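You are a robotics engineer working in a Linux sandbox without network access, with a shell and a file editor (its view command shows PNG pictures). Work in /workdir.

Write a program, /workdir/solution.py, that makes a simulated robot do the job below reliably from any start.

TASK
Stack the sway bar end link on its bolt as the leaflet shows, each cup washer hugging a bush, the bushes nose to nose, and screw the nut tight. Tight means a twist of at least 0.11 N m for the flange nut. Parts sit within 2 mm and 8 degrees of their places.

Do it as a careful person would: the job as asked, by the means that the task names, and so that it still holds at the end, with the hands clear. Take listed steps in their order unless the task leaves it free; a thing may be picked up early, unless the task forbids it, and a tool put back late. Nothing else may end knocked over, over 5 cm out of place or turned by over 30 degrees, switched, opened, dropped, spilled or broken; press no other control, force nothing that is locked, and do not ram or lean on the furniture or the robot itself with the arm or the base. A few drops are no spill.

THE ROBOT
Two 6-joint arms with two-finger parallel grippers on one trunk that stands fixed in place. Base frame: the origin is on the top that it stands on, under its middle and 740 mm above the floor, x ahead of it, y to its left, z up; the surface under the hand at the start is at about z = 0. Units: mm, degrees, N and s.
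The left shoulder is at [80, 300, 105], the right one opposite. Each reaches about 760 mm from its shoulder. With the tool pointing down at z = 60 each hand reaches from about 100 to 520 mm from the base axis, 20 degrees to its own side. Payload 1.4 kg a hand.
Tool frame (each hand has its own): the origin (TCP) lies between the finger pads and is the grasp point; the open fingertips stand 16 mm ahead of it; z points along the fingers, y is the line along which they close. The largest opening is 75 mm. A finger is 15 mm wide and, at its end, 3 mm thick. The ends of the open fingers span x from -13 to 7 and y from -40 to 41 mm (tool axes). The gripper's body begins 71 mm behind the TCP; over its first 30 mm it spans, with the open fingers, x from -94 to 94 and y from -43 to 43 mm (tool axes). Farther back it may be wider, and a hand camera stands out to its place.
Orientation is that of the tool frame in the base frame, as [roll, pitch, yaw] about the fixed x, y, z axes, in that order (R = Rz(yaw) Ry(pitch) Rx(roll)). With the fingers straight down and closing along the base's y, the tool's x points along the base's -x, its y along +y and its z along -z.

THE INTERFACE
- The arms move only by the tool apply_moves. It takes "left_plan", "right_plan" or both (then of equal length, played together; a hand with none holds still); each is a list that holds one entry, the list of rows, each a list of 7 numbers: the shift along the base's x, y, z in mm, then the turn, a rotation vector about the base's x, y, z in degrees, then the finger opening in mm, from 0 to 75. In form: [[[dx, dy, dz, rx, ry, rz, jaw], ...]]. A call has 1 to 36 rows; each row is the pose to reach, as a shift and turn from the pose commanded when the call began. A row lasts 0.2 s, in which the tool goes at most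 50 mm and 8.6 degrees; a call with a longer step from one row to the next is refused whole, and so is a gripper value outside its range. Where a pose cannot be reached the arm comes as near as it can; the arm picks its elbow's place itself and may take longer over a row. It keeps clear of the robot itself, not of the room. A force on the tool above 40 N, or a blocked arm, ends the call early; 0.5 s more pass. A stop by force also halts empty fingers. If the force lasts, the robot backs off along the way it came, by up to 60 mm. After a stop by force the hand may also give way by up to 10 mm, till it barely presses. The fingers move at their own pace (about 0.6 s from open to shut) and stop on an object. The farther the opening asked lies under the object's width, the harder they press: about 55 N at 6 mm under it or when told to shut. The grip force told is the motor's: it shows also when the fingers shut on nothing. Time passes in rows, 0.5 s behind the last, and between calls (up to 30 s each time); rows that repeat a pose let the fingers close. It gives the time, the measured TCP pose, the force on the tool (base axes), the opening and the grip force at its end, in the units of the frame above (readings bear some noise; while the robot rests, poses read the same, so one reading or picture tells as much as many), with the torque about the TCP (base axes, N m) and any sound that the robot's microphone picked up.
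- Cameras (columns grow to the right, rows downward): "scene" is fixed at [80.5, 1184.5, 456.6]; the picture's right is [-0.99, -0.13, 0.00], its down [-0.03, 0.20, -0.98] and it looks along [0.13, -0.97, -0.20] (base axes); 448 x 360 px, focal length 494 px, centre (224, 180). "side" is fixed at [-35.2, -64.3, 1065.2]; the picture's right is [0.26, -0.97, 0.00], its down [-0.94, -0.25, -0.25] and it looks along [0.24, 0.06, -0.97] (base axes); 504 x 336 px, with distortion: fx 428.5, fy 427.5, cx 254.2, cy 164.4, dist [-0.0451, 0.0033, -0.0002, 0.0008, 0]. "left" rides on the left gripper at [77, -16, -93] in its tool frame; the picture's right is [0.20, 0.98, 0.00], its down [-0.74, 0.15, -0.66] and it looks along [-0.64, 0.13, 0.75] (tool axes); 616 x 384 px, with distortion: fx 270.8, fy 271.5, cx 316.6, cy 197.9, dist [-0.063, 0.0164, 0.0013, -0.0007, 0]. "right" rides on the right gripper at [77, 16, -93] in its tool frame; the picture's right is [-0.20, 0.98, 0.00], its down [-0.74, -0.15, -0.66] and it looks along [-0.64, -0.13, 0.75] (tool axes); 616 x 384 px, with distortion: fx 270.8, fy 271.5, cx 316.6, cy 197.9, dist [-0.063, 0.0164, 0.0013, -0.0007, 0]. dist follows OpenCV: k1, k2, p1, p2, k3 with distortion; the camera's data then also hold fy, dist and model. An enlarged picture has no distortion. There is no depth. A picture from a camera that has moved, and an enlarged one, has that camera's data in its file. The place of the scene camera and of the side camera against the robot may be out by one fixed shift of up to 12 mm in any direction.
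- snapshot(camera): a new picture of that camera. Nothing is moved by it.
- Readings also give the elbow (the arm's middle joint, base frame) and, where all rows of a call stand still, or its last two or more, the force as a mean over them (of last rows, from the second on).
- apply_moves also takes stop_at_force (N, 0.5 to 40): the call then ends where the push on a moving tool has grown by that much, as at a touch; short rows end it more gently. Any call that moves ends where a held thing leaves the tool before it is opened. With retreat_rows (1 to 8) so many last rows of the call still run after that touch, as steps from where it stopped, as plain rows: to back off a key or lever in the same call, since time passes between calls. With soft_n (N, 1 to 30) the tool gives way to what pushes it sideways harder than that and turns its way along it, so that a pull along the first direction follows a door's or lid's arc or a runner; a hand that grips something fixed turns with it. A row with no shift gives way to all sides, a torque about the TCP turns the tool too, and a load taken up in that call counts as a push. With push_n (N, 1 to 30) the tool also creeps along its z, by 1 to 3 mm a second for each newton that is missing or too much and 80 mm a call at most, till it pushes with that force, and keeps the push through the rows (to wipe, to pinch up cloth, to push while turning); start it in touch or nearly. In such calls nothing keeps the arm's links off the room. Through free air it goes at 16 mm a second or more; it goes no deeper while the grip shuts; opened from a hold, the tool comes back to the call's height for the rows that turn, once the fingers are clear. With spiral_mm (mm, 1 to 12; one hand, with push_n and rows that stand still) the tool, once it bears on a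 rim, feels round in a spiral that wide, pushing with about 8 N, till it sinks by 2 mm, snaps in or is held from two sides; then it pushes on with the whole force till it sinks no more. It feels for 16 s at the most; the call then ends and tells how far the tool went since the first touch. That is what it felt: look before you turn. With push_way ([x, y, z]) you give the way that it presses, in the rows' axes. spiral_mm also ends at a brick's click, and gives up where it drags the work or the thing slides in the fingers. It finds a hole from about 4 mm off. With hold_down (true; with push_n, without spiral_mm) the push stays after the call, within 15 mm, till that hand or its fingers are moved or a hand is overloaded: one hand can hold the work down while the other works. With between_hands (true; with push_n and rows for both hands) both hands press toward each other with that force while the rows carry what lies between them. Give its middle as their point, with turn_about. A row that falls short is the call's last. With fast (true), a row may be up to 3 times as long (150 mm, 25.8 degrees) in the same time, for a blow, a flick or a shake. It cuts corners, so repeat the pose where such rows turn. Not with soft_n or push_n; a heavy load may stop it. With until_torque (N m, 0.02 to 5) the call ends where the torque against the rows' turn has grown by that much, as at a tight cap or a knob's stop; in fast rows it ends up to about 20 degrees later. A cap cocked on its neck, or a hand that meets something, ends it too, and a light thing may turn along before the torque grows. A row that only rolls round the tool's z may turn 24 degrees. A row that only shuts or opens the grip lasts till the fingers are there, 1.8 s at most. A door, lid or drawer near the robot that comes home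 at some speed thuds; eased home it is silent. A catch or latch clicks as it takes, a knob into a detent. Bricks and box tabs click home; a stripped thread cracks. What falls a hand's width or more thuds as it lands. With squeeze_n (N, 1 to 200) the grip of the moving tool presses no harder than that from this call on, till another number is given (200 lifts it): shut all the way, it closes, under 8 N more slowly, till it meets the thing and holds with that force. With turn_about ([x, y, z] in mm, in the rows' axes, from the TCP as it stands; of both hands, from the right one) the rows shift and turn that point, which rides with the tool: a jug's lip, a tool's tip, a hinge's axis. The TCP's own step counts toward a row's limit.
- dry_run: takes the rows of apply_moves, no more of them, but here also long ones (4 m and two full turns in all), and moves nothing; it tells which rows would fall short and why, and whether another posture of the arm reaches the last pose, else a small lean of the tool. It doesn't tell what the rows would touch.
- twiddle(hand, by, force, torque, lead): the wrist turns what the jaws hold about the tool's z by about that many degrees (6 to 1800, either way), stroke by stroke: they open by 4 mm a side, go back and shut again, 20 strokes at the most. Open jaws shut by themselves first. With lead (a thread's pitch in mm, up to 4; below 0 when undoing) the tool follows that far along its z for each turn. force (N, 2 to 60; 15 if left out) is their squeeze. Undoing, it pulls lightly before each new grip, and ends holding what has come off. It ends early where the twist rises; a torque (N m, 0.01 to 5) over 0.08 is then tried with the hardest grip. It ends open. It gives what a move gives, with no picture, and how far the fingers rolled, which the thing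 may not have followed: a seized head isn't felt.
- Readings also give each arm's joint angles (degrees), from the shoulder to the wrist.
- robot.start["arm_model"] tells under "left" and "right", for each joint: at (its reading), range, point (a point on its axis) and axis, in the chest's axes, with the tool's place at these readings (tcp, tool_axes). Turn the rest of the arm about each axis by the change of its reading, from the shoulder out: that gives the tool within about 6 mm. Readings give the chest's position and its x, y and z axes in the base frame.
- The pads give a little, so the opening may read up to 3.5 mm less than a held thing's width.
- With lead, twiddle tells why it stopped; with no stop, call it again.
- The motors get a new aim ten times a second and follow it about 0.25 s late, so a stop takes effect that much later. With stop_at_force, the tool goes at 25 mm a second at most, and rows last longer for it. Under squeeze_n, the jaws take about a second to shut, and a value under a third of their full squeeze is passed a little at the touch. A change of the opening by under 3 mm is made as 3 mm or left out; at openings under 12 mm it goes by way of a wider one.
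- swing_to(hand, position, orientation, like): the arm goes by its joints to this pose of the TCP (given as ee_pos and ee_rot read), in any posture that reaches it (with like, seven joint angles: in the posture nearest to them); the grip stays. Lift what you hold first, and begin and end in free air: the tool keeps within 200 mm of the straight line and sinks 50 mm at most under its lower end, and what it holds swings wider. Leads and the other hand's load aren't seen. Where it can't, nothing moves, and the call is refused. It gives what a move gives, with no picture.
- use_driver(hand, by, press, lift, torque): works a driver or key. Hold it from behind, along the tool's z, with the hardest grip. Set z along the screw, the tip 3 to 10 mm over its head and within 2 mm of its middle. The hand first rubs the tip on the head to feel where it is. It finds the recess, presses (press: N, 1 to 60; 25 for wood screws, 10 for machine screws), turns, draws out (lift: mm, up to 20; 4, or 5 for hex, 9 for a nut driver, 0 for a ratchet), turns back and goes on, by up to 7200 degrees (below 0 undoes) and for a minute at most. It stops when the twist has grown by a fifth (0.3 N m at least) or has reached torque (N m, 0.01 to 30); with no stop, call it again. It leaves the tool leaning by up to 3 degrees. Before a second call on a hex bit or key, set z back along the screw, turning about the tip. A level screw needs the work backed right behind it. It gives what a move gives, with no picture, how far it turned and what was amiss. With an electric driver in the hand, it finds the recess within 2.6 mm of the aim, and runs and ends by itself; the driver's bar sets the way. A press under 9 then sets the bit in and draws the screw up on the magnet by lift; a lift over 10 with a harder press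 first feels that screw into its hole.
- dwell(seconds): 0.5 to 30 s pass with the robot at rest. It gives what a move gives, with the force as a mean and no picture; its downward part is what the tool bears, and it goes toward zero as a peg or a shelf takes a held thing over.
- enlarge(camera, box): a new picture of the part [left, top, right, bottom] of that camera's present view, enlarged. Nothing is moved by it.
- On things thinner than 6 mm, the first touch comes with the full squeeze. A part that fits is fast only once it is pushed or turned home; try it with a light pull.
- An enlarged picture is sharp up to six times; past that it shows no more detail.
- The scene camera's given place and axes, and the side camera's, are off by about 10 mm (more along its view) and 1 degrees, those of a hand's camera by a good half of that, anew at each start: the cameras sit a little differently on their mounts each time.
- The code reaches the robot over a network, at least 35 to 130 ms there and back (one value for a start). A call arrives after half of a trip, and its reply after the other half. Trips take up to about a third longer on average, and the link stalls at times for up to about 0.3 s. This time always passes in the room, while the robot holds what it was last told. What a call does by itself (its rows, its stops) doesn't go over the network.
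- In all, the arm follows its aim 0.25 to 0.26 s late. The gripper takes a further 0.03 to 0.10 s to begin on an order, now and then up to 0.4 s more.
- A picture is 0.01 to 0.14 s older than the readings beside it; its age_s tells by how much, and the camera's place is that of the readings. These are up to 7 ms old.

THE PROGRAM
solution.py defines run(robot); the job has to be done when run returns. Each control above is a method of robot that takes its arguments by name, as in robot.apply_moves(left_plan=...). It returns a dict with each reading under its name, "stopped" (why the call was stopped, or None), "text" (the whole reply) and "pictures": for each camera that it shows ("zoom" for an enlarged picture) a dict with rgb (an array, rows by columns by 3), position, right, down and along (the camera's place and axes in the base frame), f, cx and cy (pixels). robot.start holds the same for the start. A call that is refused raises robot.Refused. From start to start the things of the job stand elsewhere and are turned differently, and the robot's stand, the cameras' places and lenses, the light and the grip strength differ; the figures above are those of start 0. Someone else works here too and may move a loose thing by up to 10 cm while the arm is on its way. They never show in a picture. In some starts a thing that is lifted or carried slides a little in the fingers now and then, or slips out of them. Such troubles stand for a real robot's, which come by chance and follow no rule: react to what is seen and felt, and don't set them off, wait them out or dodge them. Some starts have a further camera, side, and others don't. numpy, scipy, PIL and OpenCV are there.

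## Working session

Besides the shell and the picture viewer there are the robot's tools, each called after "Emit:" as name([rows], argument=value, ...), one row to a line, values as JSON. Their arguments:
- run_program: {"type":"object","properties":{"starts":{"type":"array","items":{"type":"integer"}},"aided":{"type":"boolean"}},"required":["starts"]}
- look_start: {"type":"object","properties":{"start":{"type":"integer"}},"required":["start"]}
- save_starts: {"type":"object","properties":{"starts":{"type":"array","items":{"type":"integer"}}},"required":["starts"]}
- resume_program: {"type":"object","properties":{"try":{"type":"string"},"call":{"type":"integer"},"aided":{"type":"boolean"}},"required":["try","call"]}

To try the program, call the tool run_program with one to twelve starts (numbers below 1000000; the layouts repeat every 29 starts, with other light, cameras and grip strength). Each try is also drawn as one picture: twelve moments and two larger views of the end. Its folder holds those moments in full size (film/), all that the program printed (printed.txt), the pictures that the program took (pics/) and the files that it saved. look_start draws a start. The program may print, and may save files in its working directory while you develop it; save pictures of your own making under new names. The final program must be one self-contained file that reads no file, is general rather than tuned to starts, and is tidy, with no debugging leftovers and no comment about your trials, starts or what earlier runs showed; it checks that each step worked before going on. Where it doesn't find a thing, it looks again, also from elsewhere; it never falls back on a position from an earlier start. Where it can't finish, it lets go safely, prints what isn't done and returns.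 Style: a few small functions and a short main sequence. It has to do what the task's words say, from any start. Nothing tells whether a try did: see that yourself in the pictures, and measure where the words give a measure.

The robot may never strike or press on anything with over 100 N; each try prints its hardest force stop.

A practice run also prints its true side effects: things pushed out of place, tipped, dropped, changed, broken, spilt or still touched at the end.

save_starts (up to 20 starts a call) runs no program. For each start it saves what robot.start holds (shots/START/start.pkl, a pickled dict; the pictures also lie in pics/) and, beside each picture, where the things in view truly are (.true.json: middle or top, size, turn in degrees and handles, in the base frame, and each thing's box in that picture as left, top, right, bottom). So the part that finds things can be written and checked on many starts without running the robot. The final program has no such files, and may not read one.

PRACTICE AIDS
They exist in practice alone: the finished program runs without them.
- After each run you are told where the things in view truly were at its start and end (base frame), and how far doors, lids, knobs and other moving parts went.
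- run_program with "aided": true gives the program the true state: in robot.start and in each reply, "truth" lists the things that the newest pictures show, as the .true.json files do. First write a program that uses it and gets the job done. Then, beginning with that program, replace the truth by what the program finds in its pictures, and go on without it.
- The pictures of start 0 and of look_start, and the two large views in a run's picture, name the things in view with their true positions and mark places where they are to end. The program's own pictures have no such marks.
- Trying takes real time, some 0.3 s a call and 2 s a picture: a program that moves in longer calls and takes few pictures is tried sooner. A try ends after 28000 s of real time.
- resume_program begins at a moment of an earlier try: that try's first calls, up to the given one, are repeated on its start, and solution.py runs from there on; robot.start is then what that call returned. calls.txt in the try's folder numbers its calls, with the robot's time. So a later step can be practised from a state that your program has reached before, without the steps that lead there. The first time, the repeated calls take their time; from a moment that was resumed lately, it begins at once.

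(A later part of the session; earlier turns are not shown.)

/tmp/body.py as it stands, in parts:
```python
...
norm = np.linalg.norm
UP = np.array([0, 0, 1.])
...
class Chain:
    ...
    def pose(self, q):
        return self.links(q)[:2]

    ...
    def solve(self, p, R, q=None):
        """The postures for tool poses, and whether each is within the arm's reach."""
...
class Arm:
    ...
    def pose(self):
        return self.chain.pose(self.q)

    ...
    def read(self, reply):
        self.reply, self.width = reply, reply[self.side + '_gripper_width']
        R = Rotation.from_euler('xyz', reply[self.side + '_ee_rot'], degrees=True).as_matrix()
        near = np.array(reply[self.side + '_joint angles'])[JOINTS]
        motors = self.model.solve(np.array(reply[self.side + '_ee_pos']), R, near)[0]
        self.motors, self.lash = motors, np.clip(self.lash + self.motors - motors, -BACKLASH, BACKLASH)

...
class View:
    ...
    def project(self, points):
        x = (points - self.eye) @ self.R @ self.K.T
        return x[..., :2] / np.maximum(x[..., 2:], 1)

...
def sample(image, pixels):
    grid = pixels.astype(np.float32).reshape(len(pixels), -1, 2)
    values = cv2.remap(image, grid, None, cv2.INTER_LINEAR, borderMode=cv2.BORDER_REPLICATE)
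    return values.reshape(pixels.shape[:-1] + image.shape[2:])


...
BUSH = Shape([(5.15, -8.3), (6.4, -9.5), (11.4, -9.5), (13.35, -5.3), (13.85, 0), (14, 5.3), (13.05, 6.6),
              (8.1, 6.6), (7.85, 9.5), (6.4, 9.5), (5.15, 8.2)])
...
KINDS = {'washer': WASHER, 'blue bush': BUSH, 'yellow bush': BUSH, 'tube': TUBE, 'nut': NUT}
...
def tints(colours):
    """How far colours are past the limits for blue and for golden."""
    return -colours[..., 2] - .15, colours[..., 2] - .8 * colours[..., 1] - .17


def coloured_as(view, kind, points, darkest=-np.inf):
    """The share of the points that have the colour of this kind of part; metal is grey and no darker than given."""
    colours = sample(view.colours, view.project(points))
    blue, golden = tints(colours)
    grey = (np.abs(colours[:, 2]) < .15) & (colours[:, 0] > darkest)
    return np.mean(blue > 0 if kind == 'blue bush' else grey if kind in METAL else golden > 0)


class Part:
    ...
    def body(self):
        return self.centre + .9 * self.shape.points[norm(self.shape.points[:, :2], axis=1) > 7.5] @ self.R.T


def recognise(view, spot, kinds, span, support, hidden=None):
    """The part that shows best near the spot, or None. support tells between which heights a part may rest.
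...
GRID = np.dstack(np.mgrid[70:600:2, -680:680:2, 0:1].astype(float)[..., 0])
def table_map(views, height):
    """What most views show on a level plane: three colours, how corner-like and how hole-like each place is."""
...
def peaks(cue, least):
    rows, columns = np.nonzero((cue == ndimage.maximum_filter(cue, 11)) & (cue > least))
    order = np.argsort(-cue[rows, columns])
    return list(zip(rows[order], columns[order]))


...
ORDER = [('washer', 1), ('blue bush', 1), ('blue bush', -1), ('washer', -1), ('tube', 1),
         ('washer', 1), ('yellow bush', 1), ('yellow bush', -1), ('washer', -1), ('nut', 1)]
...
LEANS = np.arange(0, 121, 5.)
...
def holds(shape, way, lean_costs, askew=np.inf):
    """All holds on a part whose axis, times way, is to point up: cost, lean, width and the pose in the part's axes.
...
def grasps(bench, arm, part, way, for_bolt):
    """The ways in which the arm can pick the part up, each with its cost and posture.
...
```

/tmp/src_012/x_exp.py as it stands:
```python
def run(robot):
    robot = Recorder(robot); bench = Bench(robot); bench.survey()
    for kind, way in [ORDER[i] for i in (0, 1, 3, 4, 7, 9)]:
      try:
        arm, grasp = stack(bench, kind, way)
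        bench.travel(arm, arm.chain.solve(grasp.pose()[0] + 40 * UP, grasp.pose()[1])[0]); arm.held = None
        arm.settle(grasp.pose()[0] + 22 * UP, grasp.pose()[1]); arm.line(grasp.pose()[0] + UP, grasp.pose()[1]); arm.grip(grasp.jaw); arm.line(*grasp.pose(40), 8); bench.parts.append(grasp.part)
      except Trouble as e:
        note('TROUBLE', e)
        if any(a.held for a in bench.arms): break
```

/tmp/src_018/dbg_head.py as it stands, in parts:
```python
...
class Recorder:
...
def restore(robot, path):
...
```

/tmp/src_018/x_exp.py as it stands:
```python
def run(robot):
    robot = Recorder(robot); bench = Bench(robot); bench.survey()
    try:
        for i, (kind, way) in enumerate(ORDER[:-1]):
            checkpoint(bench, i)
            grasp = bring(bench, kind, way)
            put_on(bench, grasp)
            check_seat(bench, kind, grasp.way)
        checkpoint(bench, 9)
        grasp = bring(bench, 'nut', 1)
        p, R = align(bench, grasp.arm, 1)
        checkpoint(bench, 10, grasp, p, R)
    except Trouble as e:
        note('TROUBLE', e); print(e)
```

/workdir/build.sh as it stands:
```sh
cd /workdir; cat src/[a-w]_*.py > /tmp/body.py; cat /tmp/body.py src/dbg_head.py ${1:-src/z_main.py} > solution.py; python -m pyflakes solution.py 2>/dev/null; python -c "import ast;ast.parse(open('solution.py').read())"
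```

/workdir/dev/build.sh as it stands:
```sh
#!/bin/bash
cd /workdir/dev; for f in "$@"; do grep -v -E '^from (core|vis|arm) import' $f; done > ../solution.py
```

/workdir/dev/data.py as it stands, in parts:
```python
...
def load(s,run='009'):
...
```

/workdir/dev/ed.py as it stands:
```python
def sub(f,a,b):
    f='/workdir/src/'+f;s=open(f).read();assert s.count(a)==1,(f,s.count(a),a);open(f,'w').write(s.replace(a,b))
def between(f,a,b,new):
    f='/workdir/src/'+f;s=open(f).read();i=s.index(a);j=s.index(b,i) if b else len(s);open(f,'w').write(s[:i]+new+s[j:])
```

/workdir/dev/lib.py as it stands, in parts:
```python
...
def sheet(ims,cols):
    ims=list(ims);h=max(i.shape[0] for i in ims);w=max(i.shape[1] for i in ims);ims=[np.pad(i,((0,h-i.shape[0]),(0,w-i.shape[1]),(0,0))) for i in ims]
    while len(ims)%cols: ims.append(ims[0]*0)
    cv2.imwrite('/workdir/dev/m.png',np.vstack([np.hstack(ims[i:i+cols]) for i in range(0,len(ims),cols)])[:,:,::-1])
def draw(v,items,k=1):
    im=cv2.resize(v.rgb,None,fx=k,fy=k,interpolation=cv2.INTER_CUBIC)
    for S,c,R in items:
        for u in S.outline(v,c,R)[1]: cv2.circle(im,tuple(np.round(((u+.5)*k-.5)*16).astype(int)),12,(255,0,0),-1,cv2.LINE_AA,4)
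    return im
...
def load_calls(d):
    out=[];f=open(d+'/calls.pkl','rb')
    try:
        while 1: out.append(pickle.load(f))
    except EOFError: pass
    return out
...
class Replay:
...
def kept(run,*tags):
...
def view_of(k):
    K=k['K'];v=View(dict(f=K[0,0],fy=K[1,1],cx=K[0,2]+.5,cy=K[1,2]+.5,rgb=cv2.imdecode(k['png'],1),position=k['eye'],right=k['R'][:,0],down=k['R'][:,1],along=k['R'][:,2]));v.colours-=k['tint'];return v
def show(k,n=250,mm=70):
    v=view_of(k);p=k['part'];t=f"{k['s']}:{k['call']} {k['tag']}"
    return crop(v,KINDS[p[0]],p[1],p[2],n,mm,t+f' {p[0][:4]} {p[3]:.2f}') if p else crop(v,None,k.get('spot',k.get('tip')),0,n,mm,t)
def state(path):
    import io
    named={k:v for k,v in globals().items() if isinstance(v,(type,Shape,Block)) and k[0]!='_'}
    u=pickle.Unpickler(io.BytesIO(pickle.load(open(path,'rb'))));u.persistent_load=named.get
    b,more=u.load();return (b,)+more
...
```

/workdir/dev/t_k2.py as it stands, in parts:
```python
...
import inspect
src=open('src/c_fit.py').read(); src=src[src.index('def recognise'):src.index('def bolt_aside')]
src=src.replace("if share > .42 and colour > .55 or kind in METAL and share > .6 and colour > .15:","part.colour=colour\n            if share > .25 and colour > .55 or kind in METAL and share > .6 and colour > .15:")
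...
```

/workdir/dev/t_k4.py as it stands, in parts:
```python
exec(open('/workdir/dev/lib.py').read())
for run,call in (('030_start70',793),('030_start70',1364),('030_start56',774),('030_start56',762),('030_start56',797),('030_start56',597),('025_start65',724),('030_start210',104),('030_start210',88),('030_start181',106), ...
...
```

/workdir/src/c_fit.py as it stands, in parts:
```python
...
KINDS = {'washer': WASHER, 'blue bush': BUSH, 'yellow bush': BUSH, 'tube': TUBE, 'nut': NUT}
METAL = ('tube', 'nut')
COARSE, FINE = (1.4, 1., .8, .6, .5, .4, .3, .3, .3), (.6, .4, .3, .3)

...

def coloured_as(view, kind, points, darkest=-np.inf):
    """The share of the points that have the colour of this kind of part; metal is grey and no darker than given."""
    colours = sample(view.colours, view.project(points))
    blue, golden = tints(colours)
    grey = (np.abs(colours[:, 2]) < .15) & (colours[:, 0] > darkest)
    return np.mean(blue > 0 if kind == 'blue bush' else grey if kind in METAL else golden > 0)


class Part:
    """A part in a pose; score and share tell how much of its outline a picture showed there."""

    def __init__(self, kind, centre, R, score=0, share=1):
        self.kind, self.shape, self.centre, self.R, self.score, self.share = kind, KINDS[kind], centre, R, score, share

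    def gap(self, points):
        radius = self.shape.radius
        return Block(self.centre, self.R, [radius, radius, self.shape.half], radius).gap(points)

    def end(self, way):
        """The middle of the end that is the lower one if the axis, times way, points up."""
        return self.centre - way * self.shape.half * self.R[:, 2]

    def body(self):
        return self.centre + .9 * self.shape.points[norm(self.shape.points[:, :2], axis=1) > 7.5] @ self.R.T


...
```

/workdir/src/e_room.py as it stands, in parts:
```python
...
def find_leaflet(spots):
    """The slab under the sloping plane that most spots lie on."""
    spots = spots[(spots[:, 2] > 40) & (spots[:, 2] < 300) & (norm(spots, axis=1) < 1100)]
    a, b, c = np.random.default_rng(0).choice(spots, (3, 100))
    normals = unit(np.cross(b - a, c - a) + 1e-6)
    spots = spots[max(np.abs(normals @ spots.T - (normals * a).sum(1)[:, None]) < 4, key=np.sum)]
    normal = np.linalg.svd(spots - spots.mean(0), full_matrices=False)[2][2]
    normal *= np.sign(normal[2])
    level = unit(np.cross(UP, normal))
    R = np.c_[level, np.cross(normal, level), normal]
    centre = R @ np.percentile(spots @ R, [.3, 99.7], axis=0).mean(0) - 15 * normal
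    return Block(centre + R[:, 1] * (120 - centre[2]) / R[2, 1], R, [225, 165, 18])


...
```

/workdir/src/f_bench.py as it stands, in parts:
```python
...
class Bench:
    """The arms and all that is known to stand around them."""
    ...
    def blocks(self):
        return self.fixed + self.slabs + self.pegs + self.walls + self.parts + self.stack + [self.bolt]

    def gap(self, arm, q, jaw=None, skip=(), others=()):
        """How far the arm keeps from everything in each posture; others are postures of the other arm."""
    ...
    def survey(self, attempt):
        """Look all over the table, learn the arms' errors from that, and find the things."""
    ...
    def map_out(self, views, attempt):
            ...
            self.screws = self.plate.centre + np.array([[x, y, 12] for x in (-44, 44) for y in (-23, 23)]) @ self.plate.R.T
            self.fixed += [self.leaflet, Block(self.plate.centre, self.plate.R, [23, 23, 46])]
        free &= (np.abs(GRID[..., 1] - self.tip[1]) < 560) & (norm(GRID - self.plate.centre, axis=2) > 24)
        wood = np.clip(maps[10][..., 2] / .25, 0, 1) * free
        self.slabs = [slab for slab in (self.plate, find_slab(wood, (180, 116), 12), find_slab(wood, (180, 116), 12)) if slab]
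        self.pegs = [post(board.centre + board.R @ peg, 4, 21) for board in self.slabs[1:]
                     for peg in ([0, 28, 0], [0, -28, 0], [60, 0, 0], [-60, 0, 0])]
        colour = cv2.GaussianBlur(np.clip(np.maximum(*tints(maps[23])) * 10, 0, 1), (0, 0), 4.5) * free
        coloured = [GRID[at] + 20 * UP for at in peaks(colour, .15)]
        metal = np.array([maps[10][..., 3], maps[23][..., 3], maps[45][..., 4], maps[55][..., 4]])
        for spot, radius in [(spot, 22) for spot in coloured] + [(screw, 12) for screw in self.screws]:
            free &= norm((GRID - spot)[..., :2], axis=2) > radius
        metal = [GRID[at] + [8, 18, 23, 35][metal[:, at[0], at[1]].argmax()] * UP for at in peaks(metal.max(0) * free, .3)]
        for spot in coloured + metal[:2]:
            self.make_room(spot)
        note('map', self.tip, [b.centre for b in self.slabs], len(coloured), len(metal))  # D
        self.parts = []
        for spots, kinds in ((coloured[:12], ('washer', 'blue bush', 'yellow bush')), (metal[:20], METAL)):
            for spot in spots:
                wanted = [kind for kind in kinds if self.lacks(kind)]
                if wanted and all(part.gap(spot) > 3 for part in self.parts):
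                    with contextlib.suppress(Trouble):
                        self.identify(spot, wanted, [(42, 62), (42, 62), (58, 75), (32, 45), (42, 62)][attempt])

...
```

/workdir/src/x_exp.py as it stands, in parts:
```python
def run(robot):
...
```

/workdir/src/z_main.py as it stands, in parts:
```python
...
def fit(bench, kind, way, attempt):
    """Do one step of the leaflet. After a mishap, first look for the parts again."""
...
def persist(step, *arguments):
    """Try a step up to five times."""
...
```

View /workdir/runs/031_start62/film.png

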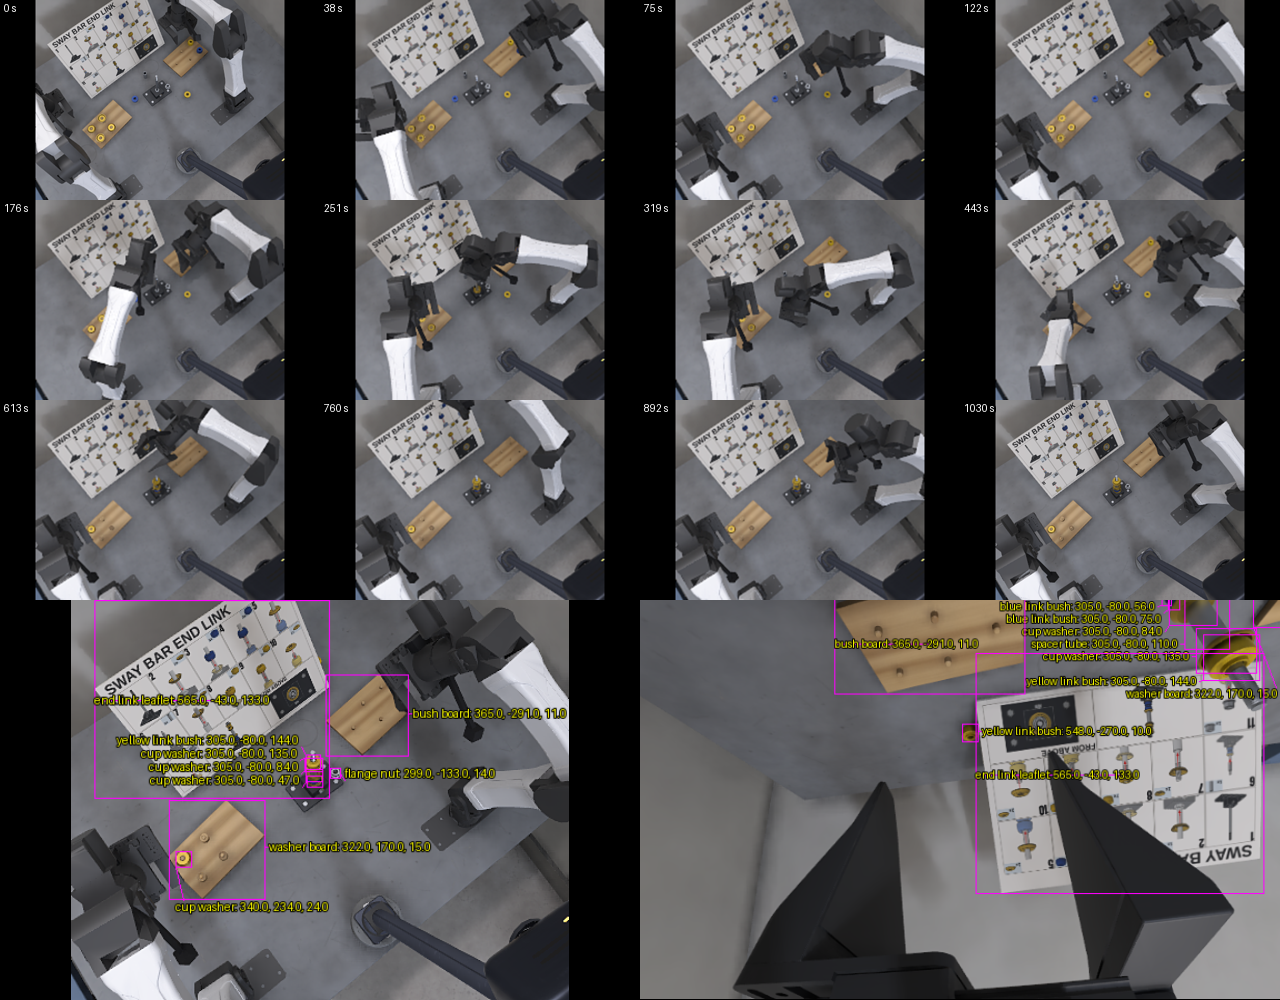

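```bash
cd /workdir; cat > dev/t_62.py <<'E'
exec(open('/workdir/dev/lib.py').read())
b,=state('runs/031_start62/state_trouble409.pkl')
print([ (w.centre) for w in b.walls]); print('leaflet',b.leaflet.centre,b.leaflet.R); print([(p.kind,p.centre,p.share) for p in b.parts])
arm=b.arms[1]; part=[p for p in b.parts if p.kind=='yellow bush'][0]
print('in leaflet axes',(part.centre-b.leaflet.centre)@b.leaflet.R)
for fb,way in ((True,-1),(False,1),(False,-1)):
    print(fb,way,len(list(grasps(b,arm,part,way,fb))))
cost,k,width,p,R=holds(BUSH,1,np.abs(LEANS-25)/20,1)
us=(part.R@R)[:,2,2]<-.3
cost,k,width,p,R=[v[us] for v in (cost,k,width,p,R)]
at,turned=part.centre+p@part.R.T,part.R@R
qs,reached=arm.chain.solve(np.array([at,at-15*turned[...,2],at-40*turned[...,2],at+40*UP]),turned)
ok=reached.all(0); print(ok.sum(),len(ok))
balls,radii=arm.balls(qs[:,ok],35)
G=np.array([(blk.gap(balls)-radii).min((0,2)) for blk in b.blocks()])
li=b.blocks().index(b.leaflet)
for n in np.argsort(-G[li])[:25]:
    print(LEANS[k[ok][n]],turned[ok][n][:,2],'leaf',(b.leaflet.gap(balls)-radii).min(2)[:,n],'table %.1f'%G[0,n],'wall %.0f'%min(G[b.blocks().index(w),n] for w in b.walls),qs[0,ok][n])
E
python dev/t_62.py; sed -n 4,33p runs/031_start67/log.txt | grep -v travel | cut -c1-150;  sed -n 227,275p runs/031_start67/log.txt | grep -v travel | cut -c1-150; cat > dev/t_k.py <<'E'
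exec(open('/workdir/dev/lib.py').read())
ks=[k for k in kept('031_start67','find') if norm(k['spot'][:2]-[265,360])<40]
print([(k['call'],k['spot']) for k in ks])
sheet([show(k,250,100) for k in ks],5)
E
python dev/t_k.py
```

```text
[array([    0. , -1527.7,     0. ]), array([   0., 1450.,    0.])]
leaflet [552.57 -44.08 120.  ] [[ 0.04  0.5  -0.86]
 [-1.    0.02 -0.03]
 [ 0.    0.86  0.51]]
[('washer', array([338.31, 232.91,  23.54]), np.float64(0.806573615668914)), ('yellow bush', array([ 544.39, -276.5 ,    6.64]), np.float64(0.8062338814515562)), ('nut', array([ 295.53, -136.01,   12.04]), np.float64(0.6696838278446792))]
in leaflet axes [ 231.94 -106.44  -42.56]
True -1 0
False 1 0
False -1 0
461 1080
55.0 [ 0.1   0.81 -0.58] leaf [-0.49 10.54 30.5  -1.61] table -17.2 wall 39 [-10.73  54.54  57.4   72.42  36.32 -96.28]
55.0 [ 0.1   0.81 -0.58] leaf [-2.9   8.44 28.09 -4.02] table -18.9 wall 41 [-10.44  54.41  58.04  71.51  36.29 -95.79]
70.0 [ 0.27  0.9  -0.35] leaf [ 0.12  9.23 31.19 -4.18] table -54.6 wall 17 [-14.7   47.57  78.72  47.27  21.2  -83.91]
65.0 [ 0.26  0.86 -0.43] leaf [-0.49  8.53 29.71 -4.36] table -42.2 wall 28 [-13.5   46.1   78.31  47.69  26.29 -82.08]
60.0 [ 0.25  0.82 -0.51] leaf [-0.77  7.77 28.   -4.52] table -29.7 wall 41 [-12.16  44.98  77.49  48.58  31.39 -80.52]
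55.0 [ 0.24  0.78 -0.58] leaf [-1.46  6.95 26.07 -4.65] table -17.2 wall 45 [-10.7   44.17  76.32  49.81  36.52 -79.11]
50.0 [ 0.22  0.73 -0.65] leaf [-4.84  5.91 23.93 -4.75] table -4.8 wall 49 [ -9.13  43.7   74.83  51.3   41.65 -77.77]
70.0 [ 0.27  0.9  -0.35] leaf [ 0.02  7.   28.54 -6.83] table -55.7 wall 20 [-14.35  47.44  79.26  45.94  21.23 -82.91]
65.0 [ 0.26  0.86 -0.43] leaf [-0.2   6.41 27.15 -6.92] table -43.5 wall 31 [-13.16  46.06  78.73  46.6   26.32 -81.3 ]
70.0 [ 0.43  0.83 -0.35] leaf [-0.37  5.47 25.74 -6.95] table -54.7 wall 30 [-14.28  37.35  99.62  11.85  24.36 -57.36]
55.0 [ 0.24  0.78 -0.58] leaf [-3.77  5.15 23.76 -6.95] table -18.9 wall 48 [-10.39  44.24  76.63  49.01  36.56 -78.59]
60.0 [ 0.25  0.82 -0.51] leaf [-1.97  5.79 25.56 -6.96] table -31.2 wall 44 [-11.83  44.99  77.84  47.67  31.43 -79.89]
50.0 [ 0.22  0.73 -0.65] leaf [-6.99  3.76 21.78 -6.9 ] table -6.7 wall 51 [ -8.85  43.81  75.12  50.59  41.69 -77.35]
65.0 [ 0.41  0.8  -0.43] leaf [-1.57  4.83 24.37 -7.12] table -42.3 wall 41 [-13.03  36.76  96.66  18.87  29.26 -59.99]
60.0 [ 0.39  0.77 -0.51] leaf [-3.32  4.14 22.79 -7.26] table -29.8 wall 53 [-11.66  36.43  93.78  24.59  34.23 -61.49]
55.0 [ 0.37  0.72 -0.58] leaf [-5.1   3.41 21.   -7.38] table -17.2 wall 57 [-10.18  36.4   90.83  29.56  39.24 -62.29]
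70.0 [ 0.56  0.75 -0.35] leaf [-6.03  1.92 17.49 -8.96] table -55.9 wall 53 [-12.79  32.15 113.14 -14.08  31.59 -37.71]
55.0 [ 0.37  0.72 -0.58] leaf [-7.23  2.32 18.87 -9.02] table -19.0 wall 59 [ -9.87  36.63  90.92  28.88  39.35 -61.83]
50.0 [ 0.35  0.68 -0.65] leaf [-9.03  0.91 19.02 -7.47] table -4.8 wall 60 [ -8.6   36.67  87.74  34.09  44.26 -62.61]
55.0 [ 0.49  0.65 -0.58] leaf [-8.99  0.39 15.45 -9.05] table -17.3 wall 73 [ -9.12  30.67 102.01  12.75  44.35 -47.35]
60.0 [ 0.52  0.69 -0.51] leaf [-6.92  1.05 17.04 -9.06] table -29.9 wall 70 [-10.57  30.51 105.93   5.22  39.85 -45.32]
60.0 [ 0.39  0.77 -0.51] leaf [-5.57  2.99 20.53 -9.31] table -31.3 wall 55 [-11.33  36.64  93.88  23.83  34.36 -60.95]
65.0 [ 0.54  0.72 -0.43] leaf [-5.36  1.53 18.45 -9.32] table -42.4 wall 60 [-11.92  30.86 109.68  -3.37  35.48 -42.38]
70.0 [ 0.56  0.75 -0.35] leaf [-3.85  2.02 19.67 -9.34] table -54.8 wall 51 [-13.16  31.82 113.29 -13.47  31.32 -38.2 ]
70.0 [ 0.43  0.83 -0.35] leaf [-2.31  3.9  23.29 -9.4 ] table -55.8 wall 33 [-13.91  37.49  99.78  10.82  24.54 -56.57]
[62 17] map [314.  66. 188.] [array([314.,  66.,   0.]), array([ 364., -168.,    0.]), array([270., 294.,   0.])] 7 37
[62 17] look [ 394. -228.   20.] right 0.75
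[65 18] find yellow bush [ 393.06 -228.34   21.4 ] [-0.02 -0.01 -1.  ] 0.84
[65 18] look [336. 106.  20.] left 0.74
[68 18] find blue bush [334.32 107.93  19.12] [-0.01 -0.21  0.98] 0.8
[68 19] look [ 338. -230.   20.] right 0.57
[71 19] find blue bush [ 337.39 -228.76   20.76] [-0.02 -0.02 -1.  ] 0.83
[71 19] look [230. -94.  20.] right 0.6
[74 20] find yellow bush [227.71 -95.02   9.24] [ 0. -0.  1.] 0.81
[74 20] look [290. 306.  20.] left 0.17
[75 20] find washer [293.29 306.76  27.94] [ 0. -0.  1.] 0.84
[75 20] look [214. 340.  20.] left 0.61
[79 21] find washer [215.03 336.5   29.12] [ 0.01 -0.01  1.  ] 0.8
[79 21] look [248. 274.  20.] left 0.57
[82 21] find washer [241.46 283.15  25.95] [-0.  0. -1.] 0.79
[82 21] look [410.  48.  23.] left 0.76
[85 22] find tube [409.09  47.85  20.75] [ 0.03 -0.02  1.  ] 0.77
[85 22] look [270. 212.  18.] left 0.69
[88 23] find nut [269.22 212.77  17.13] [-0.02 -0.01  1.  ] 0.7
[88 23] checkpoint 0 88
[88 25] stand by [ 36.96  -9.94 104.28  72.91  79.59 -21.38] 0.79
[340 52] TROUBLE no washer lies where a hand can take it
[340 52] checkpoint trouble340 340
[424 58] map [312.8   68.41 188.  ] [array([314.,  66.,   0.]), array([ 364., -168.,    0.]), array([268., 294.,   0.])] 0 31
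[424 58] look [270. 212.  18.] left 0.7
[427 59] find nut [268.66 211.53  17.28] [-0.02  0.01  1.  ] 0.64
[427 59] look [312.8   68.41 172.4 ] left 0.61
[430 59] seat washer [314.2   70.17 169.75] [-0.01  0.04 -1.  ] 0.3
[430 59] seat [ 1.82  0.96 -2.96] 0.74
[430 59] look [312.8   68.41 172.4 ] left 0.58
[433 60] seat washer [314.3   69.48 168.94] [-0.01  0.02 -1.  ] 0.32
[433 60] seat [ 1.67  0.58 -3.54] 0.82
[433 60] look [312.8   68.41 172.4 ] left 0.72
[436 60] seat washer [313.23  70.89 170.85] [-0.01  0.06 -1.  ] 0.29
[436 60] seat [ 1.39  1.68 -2.58] 0.68
[436 60] TROUBLE no washer lies where a hand can take it
[436 60] checkpoint trouble436 436
[(532, array([264., 360.,   8.])), (782, array([268., 358.,  20.]))]
```

View /workdir/dev/m.png

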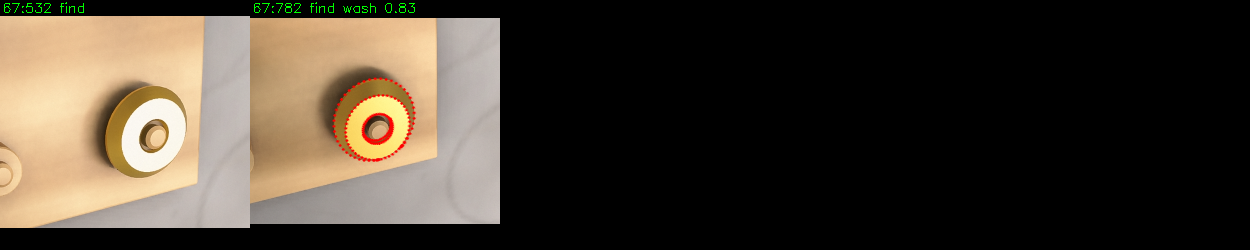

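```bash
cd /workdir; python - <<'E'
import json,glob
for f in sorted(glob.glob('shots/*/pics/*scene*.true.json'))[:2]:
    for t in json.load(open(f)) if isinstance(json.load(open(f)),list) else json.load(open(f)).get('things',[]):
        if 'leaflet' in str(t): print(t)
E
ls shots | tr '\n' ' '; cat > dev/t_leaf.py <<'E'
exec(open('/workdir/dev/lib.py').read())
T={85:(545,202,-98),99:(592,223,-88),114:(545,202,-98),128:(592,223,-88),58:(580,-142,-88),59:(522,160,-96),60:(594,19,-94),62:(565,-43,-87),63:(576,262,-89),64:(565,82,-101),66:(587,-128,-90),67:(553,63,-96)}
B={85:70,99:170,114:70,128:170,58:-30,59:170,60:-30,62:-80,63:170,64:-30,66:-130,67:70}
for s,(x,y,t) in T.items():
    b,=state(f'runs/031_start{s}/state_5.pkl'); off=b.tip[:2]-[305,B[s]]
    print(s,off,(np.r_[[x,y]+off,133]-b.leaflet.centre)@b.leaflet.R, np.degrees(np.arctan2(*b.leaflet.R[1::-1,0]))-t)
E
python dev/t_leaf.py
cat > dev/t_cue.py <<'E'
exec(open('/workdir/dev/lib.py').read())
class Done(Exception): pass
G={}
def mo(self,views,attempt): G['v']=views; raise Done
Bench.map_out=mo
b=Bench(Replay(sys.argv[1]))
try: b.survey(0)
except Done: pass
m=table_map(G['v'],23); colour = cv2.GaussianBlur(np.clip(np.maximum(*tints(m)) * 10, 0, 1), (0, 0), 4.5)
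for at in peaks(colour,.02)[:25]: print(GRID[at],round(colour[at],2))
k=[k for k in kept('031_start67','find') if k['call']==532][0]
b,=state('runs/031_start67/state_0.pkl');v=view_of(k)
p=recognise(v,k['spot'],['washer'],14,b.support);print(p and (p.centre,p.share,coloured_as(v,'washer',p.body())))
E
python dev/t_cue.py runs/031_start67
```

```text
{'name': 'end link leaflet', 'centre': [580.0, -142.0, 133.0], 'size': [420.0, 193.0, 265.0], 'yaw': -88.0, 'tilt': 0, 'foot_top_z': [0.0, 265.0], 'box': [59, 146, 171, 268]}
0 1 10 1002 1007 11 12 13 14 15 16 17 18 19 2 20 21 22 23 24 25 26 27 28 29 3 31 4 5 58 6 60 7 8 9 85 [ 1.83 -0.51] [ 0.12 17.75 -4.65] 0.4541821544618472
99 [-3.62  0.32] [-2.23 16.89 -3.14] -0.049300266142338955
114 [ 1.42 -0.58] [ 0.26 18.02 -5.13] 0.37557929741797125
128 [-4.6   0.54] [ 0.83 17.15 -3.66] -0.1187491479173417
58 [-1.43  1.3 ] [ 5.71 16.11 -1.83] -0.2878664724300961
59 [0.71 1.6 ] [ 4.14 17.22 -3.82] 0.6526446512710606
60 [ 0.27 -2.28] [-0.65 16.88 -3.17] -0.7709737985377103
62 [-1.92 -1.22] [ 0.54 16.52 -2.49] -0.8099530972604896
63 [1.32 0.38] [ 0.02 17.96 -5.07] -0.4961423897344446
64 [-1.44 -5.17] [-2.65 16.99 -3.37] -0.5717678446880115
66 [ 2.68 -6.67] [-0.33 15.82 -1.21] -0.298356249228533
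67 [ 7.84 -1.47] [-1.21 16.46 -2.49] -0.7167293164503548
calibrated 6230 0.16 [ 0.1  -0.02  0.06 -0.23  0.04 -0.18  0.17 -0.1   0.06 -0.94  0.06 -0.61] 
 [[-0.04  0.56 -0.55  0.01 -1.18 -0.41  0.   -0.39 -0.14 -0.3  -1.08 -0.16  2.77 -4.5  -2.42 -0.32  0.39 -0.02  7.2   1.53 -1.33  0.04 -0.58  0.  ]
 [ 0.21  0.67 -0.23 -3.09  1.26 -1.33  0.   -0.36 -0.01 -0.56 -1.06 -0.23 -1.02 -1.12 -3.57 -0.1  -0.31 -0.4  -7.22 -1.54  1.33  0.14 -0.63  0.01]]
[ 394. -228.    0.] 0.77
[336. 106.   0.] 0.71
[ 338. -230.    0.] 0.64
[230. -94.   0.] 0.61
[290. 306.   0.] 0.55
[214. 340.   0.] 0.5
[248. 274.   0.] 0.26
[272. 348.   0.] 0.13
None
```

```bash
cd /workdir; cat > /tmp/e.py <<'E'
exec(open('/workdir/dev/ed.py').read())
between('c_fit.py',"def coloured_as(","class Part:",'''def coloured_as(view, kind, points, darkest=-np.inf):
    """The share of the points, glare aside, that have the colour of this kind; metal is grey and no darker than given."""
    colours, rgb = [sample(image, view.project(points)) for image in (view.colours, view.rgb)]
    blue, golden = tints(colours)
    grey = (np.abs(colours[:, 2]) < .15) & (colours[:, 0] > darkest)
    alike = blue > 0 if kind == 'blue bush' else grey if kind in METAL else golden > 0
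    return alike.sum() / max(len(points) / 4, (alike | (rgb.min(1) < 200)).sum())


''')
sub('c_fit.py',"METAL = ('tube', 'nut')\n","COLOURED, METAL = ('washer', 'blue bush', 'yellow bush'), ('tube', 'nut')\n")
sub('f_bench.py',"""        coloured = [GRID[at] + 20 * UP for at in peaks(colour, .15)]
""","""        coloured, tinged = [[GRID[at] + 20 * UP for at in peaks(colour, least)] for least in (.15, .02)]
""")
sub('f_bench.py',"((coloured[:12], ('washer', 'blue bush', 'yellow bush')), (metal[:20], METAL)):","((coloured[:12], COLOURED), (metal[:20], METAL), (tinged[len(coloured):][:8], COLOURED)):")
sub('e_room.py',"[225, 165, 18]","[215, 165, 18]")
E
python /tmp/e.py; grep -n -A12 "def coloured_as" src/c_fit.py; python dev/t_cue.py runs/031_start67 | tail -1
cat > dev/t_62.py <<'E'
exec(open('/workdir/dev/lib.py').read())
for st in (409,506,599,692):
    b,=state(f'runs/031_start62/state_trouble{st}.pkl'); b.leaflet.half[0]=215
    arm=b.arms[1]; part=[p for p in b.parts if p.kind=='yellow bush'][0]
    for fb,way in ((True,-1),(False,1),(False,-1)):
        g=sorted(grasps(b,arm,part,way,fb),key=first)
        print(st,fb,way,len(g),g and (g[0][0],g[0][1],g[0][2].pose()[1][:,2],g[0][2].jaw))
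E
python dev/t_62.py
```

```text
166:def coloured_as(view, kind, points, darkest=-np.inf):
167-    """The share of the points, glare aside, that have the colour of this kind; metal is grey and no darker than given."""
168-    colours, rgb = [sample(image, view.project(points)) for image in (view.colours, view.rgb)]
169-    blue, golden = tints(colours)
170-    grey = (np.abs(colours[:, 2]) < .15) & (colours[:, 0] > darkest)
171-    alike = blue > 0 if kind == 'blue bush' else grey if kind in METAL else golden > 0
172-    return alike.sum() / max(len(points) / 4, (alike | (rgb.min(1) < 200)).sum())
173-
174-
175-class Part:
176-    """A part in a pose; score and share tell how much of its outline a picture showed there."""
177-
178-    def __init__(self, kind, centre, R, score=0, share=1):
(array([264.13, 360.6 ,  25.63]), np.float64(0.7777993207475102), np.float64(0.8745387453874539))
409 True -1 0 []
409 False 1 1 (np.float64(4.993497983755008), array([ -7.48,  43.56,  73.03,  53.02,  46.78, -76.48]), array([ 0.21,  0.67, -0.71]), np.float64(42.0))
409 False -1 0 []
506 True -1 0 []
506 False 1 0 []
506 False -1 0 []
599 True -1 0 []
599 False 1 0 []
599 False -1 0 []
692 True -1 0 []
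692 False 1 1 (np.float64(5.0912638499865555), array([ -7.42,  42.42,  75.02,  50.58,  46.95, -73.99]), array([ 0.22,  0.66, -0.71]), np.float64(42.0))
692 False -1 0 []
```

```bash
cd /workdir; sed -i 's/\[215, 165, 18\]/[210, 165, 18]/' src/e_room.py; sed -i 's/half\[0\]=215/half[0]=210/' dev/t_62.py; python dev/t_62.py | grep "False 1"; cat src/x_exp.py; grep -n "" runs/031_start62/calls.txt | sed -n 312,316p | cut -c1-150
```

```text
409 False 1 3 (np.float64(3.4222510927830947), array([ -7.48,  43.56,  73.03,  53.02,  46.78, -76.48]), array([ 0.21,  0.67, -0.71]), np.float64(42.0))
506 False 1 5 (np.float64(3.4180637711123074), array([ -7.6 ,  45.64,  69.01,  57.97,  46.04, -80.25]), array([ 0.17,  0.68, -0.71]), np.float64(42.0))
599 False 1 3 (np.float64(3.7433396994932195), array([ -7.42,  43.16,  73.78,  52.06,  46.83, -74.93]), array([ 0.21,  0.67, -0.71]), np.float64(42.0))
692 False 1 4 (np.float64(3.562586753943797), array([ -7.42,  42.42,  75.02,  50.58,  46.95, -73.99]), array([ 0.22,  0.66, -0.71]), np.float64(42.0))
def run(robot):
    robot = Recorder(robot)
    bench = Bench(robot)
    bench.survey(0)
    checkpoint(bench, 0)
    try:
        grasp = fetch(bench, 'nut', 1)
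        align(bench, grasp.arm, 1)
        put_down(bench, grasp.arm)
    except Trouble as t:
        note('TROUBLE', t)
312:312 550.3 s dry_run
313:313 551.9 s apply_moves
314:314 553.1 s apply_moves
315:315 554.1 s apply_moves
316:316 554.1 s dry_run
```

```bash
cd /workdir; python - <<'E'
s=open('src/z_main.py').read().split('def run(robot)')[0]
s+='''def run(robot):
    robot = Recorder(robot)
    bench, = restore(robot, '/workdir/runs/031_start62/state_trouble313.pkl')
    bench.leaflet.half[0] = 210
    fit(bench, 'yellow bush', -1, 1)
    for kind, way in ORDER[len(bench.stack):]:
        persist(fit, bench, kind, way)
    print('done')
'''
open('src/x_exp.py','w').write(s)
E
sh build.sh src/x_exp.py; sed -n 305,316p runs/031_start62/calls.txt; python - <<'E'
exec(open('/workdir/dev/lib.py').read())
c=load_calls('/workdir/runs/031_start62')
for i in range(309,315): print(i+1,c[i][0],c[i][2].get('clock'),c[i][2].get('stopped'))
E
```

```text
305 537.0 s apply_moves
306 540.2 s apply_moves
307 540.2 s enlarge
308 544.5 s apply_moves
309 547.1 s apply_moves
310 548.3 s apply_moves
311 550.2 s apply_moves
312 550.3 s dry_run
313 551.9 s apply_moves
314 553.1 s apply_moves
315 554.1 s apply_moves
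316 554.1 s dry_run
310 apply_moves 548.3 None
311 apply_moves 550.2 None
312 dry_run None None
313 apply_moves 551.9 stopped in row 6 (right hand): the held thing left the tool; the commanded pose is now the measured one
314 apply_moves 553.1 None
315 apply_moves 554.1 None
```

Emit:
resume_program(try="runs/031_start62", call=313)

```text
start 62: the program crashed; ended at 687 s after 107 calls; force stops 0; side effects: none; picture: runs/032_start62/film.png
truly, at the start (base frame, mm): cup washer middle [286.0, 223.0, 27.0], turned -80.0 degrees; blue link bush middle [340.0, 14.0, 10.0], turned -140.0 degrees; blue link bush middle [345.0, -354.0, 22.0], turned -83.0 degrees; cup washer middle [296.0, 164.0, 24.0], turned -80.0 degrees; spacer tube middle [398.0, -85.0, 23.0], turned -131.0 degrees; cup washer middle [351.0, 174.0, 27.0], turned -80.0 degrees; yellow link bush middle [217.0, -177.0, 10.0], turned -126.0 degrees; yellow link bush middle [401.0, -347.0, 22.0], turned -83.0 degrees; cup washer middle [341.0, 233.0, 24.0], turned -80.0 degrees; flange nut middle [299.0, -133.0, 14.0], turned -37.0 degrees; bush board middle [366.0, -291.0, 11.0], turned -83.0 degrees; washer board middle [324.0, 169.0, 15.0], turned -80.0 degrees; end link leaflet middle [565.0, -43.0, 133.0], turned -87.0 degrees
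truly, at the end (base frame, mm): cup washer middle [305.0, -80.0, 47.0], turned 162.0 degrees; blue link bush middle [305.0, -80.0, 56.0], turned -133.0 degrees; blue link bush middle [305.0, -80.0, 75.0], turned -81.0 degrees; cup washer middle [305.0, -80.0, 84.0], turned 176.0 degrees; spacer tube middle [305.0, -80.0, 110.0], turned -126.0 degrees; cup washer middle [305.0, -80.0, 135.0], turned -164.0 degrees; yellow link bush middle [305.0, -80.0, 144.0], turned -36.0 degrees; yellow link bush middle [548.0, -270.0, 10.0], turned 35.0 degrees; cup washer middle [340.0, 234.0, 24.0], turned -80.0 degrees; flange nut middle [299.0, -133.0, 14.0], turned -37.0 degrees; bush board middle [365.0, -291.0, 11.0], turned -83.0 degrees; washer board middle [322.0, 170.0, 15.0], turned -80.0 degrees; end link leaflet middle [566.0, -43.0, 133.0], turned -87.0 degrees
Traceback (most recent call last):
  File "solution.py", line 1571, in run
    fit(bench, 'yellow bush', -1, 1)
    ~~~^^^^^^^^^^^^^^^^^^^^^^^^^^^^^
  File "solution.py", line 1552, in fit
    stack(bench, kind, way)
    ~~~~~^^^^^^^^^^^^^^^^^^
  File "solution.py", line 1400, in stack
    grasp = fetch(bench, kind, way)
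  File "solution.py", line 1295, in fetch
    pick(bench, grasp)
    ~~~~^^^^^^^^^^^^^^
  File "solution.py", line 1209, in pick
    grasp.arm.line(p + 40 * UP, R, 8)
    ~~~~~~~~~~~~~~^^^^^^^^^^^^^^^^^^^
  File "solution.py", line 273, in line
    return self.follow(p0 + share * (p - p0), turn(share * spin) @ R0, **options)
           ~~~~~~~~~~~^^^^^^^^^^^^^^^^^^^^^^^^^^^^^^^^^^^^^^^^^^^^^^^^^^^^^^^^^^^
  File "solution.py", line 267, in follow
    return self.play(path[1:], leads=leads[1:], **options)
           ~~~~~~~~~^^^^^^^^^^^^^^^^^^^^^^^^^^^^^^^^^^^^^^
  File "solution.py", line 243, in play
    raise Trouble(f'the {kind} slipped in the fingers')
<run_path>.Trouble: the yellow bush slipped in the fingers
```

```bash
cd /workdir; tail -12 runs/032_start62/log.txt | cut -c1-220; cat > dev/t_k.py <<'E'
exec(open('/workdir/dev/lib.py').read())
ks=kept('032_start62','find','before')
sheet([cv2.resize(draw(view_of(k),[(KINDS[k['part'][0]],)+k['part'][1:3]] if k['part'] else []),(616,384)) for k in ks if k['part'] and k['part'][0]=='yellow bush']+[cv2.imread(sorted(glob.glob('runs/032_start62/film/*'))[i])[:,:,::-1] for i in (-3,-1)],2)
print(sorted(glob.glob('runs/032_start62/film/*')))
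E
python dev/t_k.py
```

```text
[93 9] find yellow bush [ 543.63 -275.78    6.59] [0.01 0.01 1.  ] 0.83
[93 9] look [ 298. -136.   18.] right 0.77
[94 9] travel right [ 18.42  -1.5  104.72  62.97  90.09  -8.26] 0
[96 10] find nut [ 295.26 -136.05   12.37] [-0.   -0.01  1.  ] 0.66
[96 12] stand by [ 26.89  -3.93 104.52  46.85  66.93   9.  ] 0.73
[97 12] travel left [ 26.89  -3.93 104.52  46.85  66.93   9.  ] 0
[99 12] plan yellow bush 1 False right 3.91 [ 543.63 -275.78    6.59] [ -7.3   40.82  78.04  46.89  47.41 -70.45] 42.0 42.56 45.0 [ 0.21 -0.   12.71]
[101 12] travel right [-10.81  38.91  74.45  55.65  46.76 -75.19] 0
[103 12] before yellow bush [ 543.33 -276.08    5.57] [0.01 0.01 1.  ] 0.8
[105 12] made up [-0.17 -0.73  0.68] [0.3, -1.0, 1.3]
[106 12] gripped 26.9 53.8 [-0.49 -0.93 -0.31] [0.1, -0.5, 3.4]
[107 12] stopped right stopped in row 6 (right hand): the held thing left the tool; the commanded pose is now the measured one [ -7.42  38.68  73.06  54.14  47.54 -70.38] [ -7.35  38.77  72.46  54.49  47.4  -70.51]
['runs/032_start62/film/00_0s.png', 'runs/032_start62/film/01_26s.png', 'runs/032_start62/film/02_64s.png', 'runs/032_start62/film/03_87s.png', 'runs/032_start62/film/04_122s.png', 'runs/032_start62/film/05_154s.png', 'runs/032_start62/film/06_225s.png', 'runs/032_start62/film/07_281s.png', 'runs/032_start62/film/08_358s.png', 'runs/032_start62/film/09_443s.png', 'runs/032_start62/film/10_613s.png', 'runs/032_start62/film/11_687s.png']
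```

View /workdir/dev/m.png

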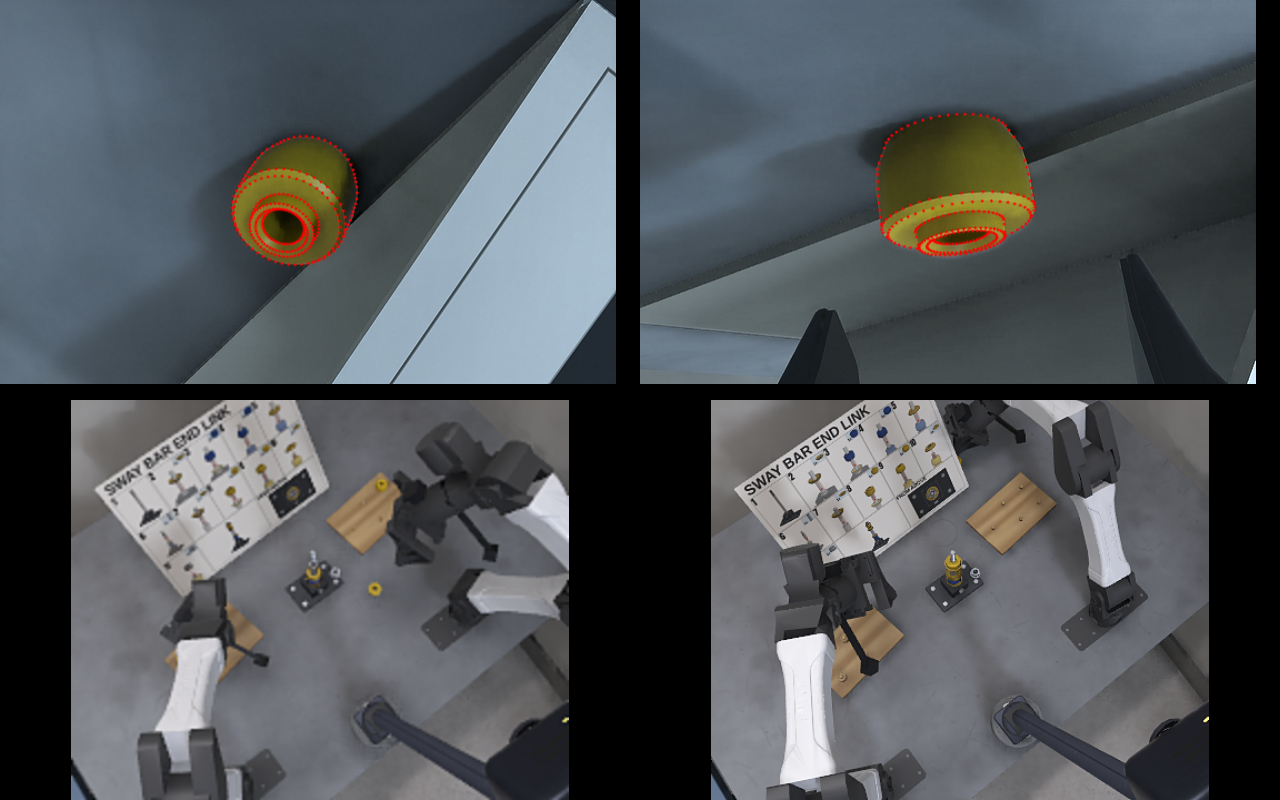

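```bash
cd /workdir; python - <<'E'
s=open('src/x_exp.py').read()
s=s.replace("    fit(bench, 'yellow bush', -1, 1)\n","    persist(lambda b, attempt: fit(b, 'yellow bush', -1, min(4, attempt + 1)), bench)\n")
open('src/x_exp.py','w').write(s)
E
sh build.sh src/x_exp.py
```

```text
(no output)
```

Emit:
resume_program(try="runs/031_start62", call=313)

```text
start 62: the program crashed; ended at 564 s after 30 calls; force stops 0; side effects: none; picture: runs/033_start62/film.png
truly, at the start (base frame, mm): cup washer middle [286.0, 223.0, 27.0], turned -80.0 degrees; blue link bush middle [340.0, 14.0, 10.0], turned -140.0 degrees; blue link bush middle [345.0, -354.0, 22.0], turned -83.0 degrees; cup washer middle [296.0, 164.0, 24.0], turned -80.0 degrees; spacer tube middle [398.0, -85.0, 23.0], turned -131.0 degrees; cup washer middle [351.0, 174.0, 27.0], turned -80.0 degrees; yellow link bush middle [217.0, -177.0, 10.0], turned -126.0 degrees; yellow link bush middle [401.0, -347.0, 22.0], turned -83.0 degrees; cup washer middle [341.0, 233.0, 24.0], turned -80.0 degrees; flange nut middle [299.0, -133.0, 14.0], turned -37.0 degrees; bush board middle [366.0, -291.0, 11.0], turned -83.0 degrees; washer board middle [324.0, 169.0, 15.0], turned -80.0 degrees; end link leaflet middle [565.0, -43.0, 133.0], turned -87.0 degrees
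truly, at the end (base frame, mm): cup washer middle [305.0, -80.0, 47.0], turned 162.0 degrees; blue link bush middle [305.0, -80.0, 56.0], turned -133.0 degrees; blue link bush middle [305.0, -80.0, 75.0], turned -81.0 degrees; cup washer middle [305.0, -80.0, 84.0], turned 176.0 degrees; spacer tube middle [305.0, -80.0, 110.0], turned -126.0 degrees; cup washer middle [305.0, -80.0, 135.0], turned -164.0 degrees; yellow link bush middle [305.0, -80.0, 144.0], turned -36.0 degrees; yellow link bush middle [473.0, -286.0, 14.0], turned 127.0 degrees; cup washer middle [340.0, 234.0, 24.0], turned -80.0 degrees; flange nut middle [299.0, -133.0, 14.0], turned -37.0 degrees; washer board middle [322.0, 170.0, 15.0], turned -80.0 degrees; end link leaflet middle [565.0, -43.0, 133.0], turned -87.0 degrees; bush board middle [365.0, -291.0, 11.0], turned -83.0 degrees
Attempt 1: the right arm could not get where it was to go.
Attempt 2: the right arm could not get where it was to go.
Attempt 3: the right arm could not get where it was to go.
Attempt 4: the right arm could not get where it was to go.
Attempt 5: the right arm could not get where it was to go.
Traceback (most recent call last):
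  File "solution.py", line 1571, in run
    persist(lambda b, attempt: fit(b, 'yellow bush', -1, min(4, attempt + 1)), bench)
    ~~~~~~~^^^^^^^^^^^^^^^^^^^^^^^^^^^^^^^^^^^^^^^^^^^^^^^^^^^^^^^^^^^^^^^^^^^^^^^^^^
  File "solution.py", line 1564, in persist
    raise Trouble('a step failed five times')
<run_path>.Trouble: a step failed five times
```

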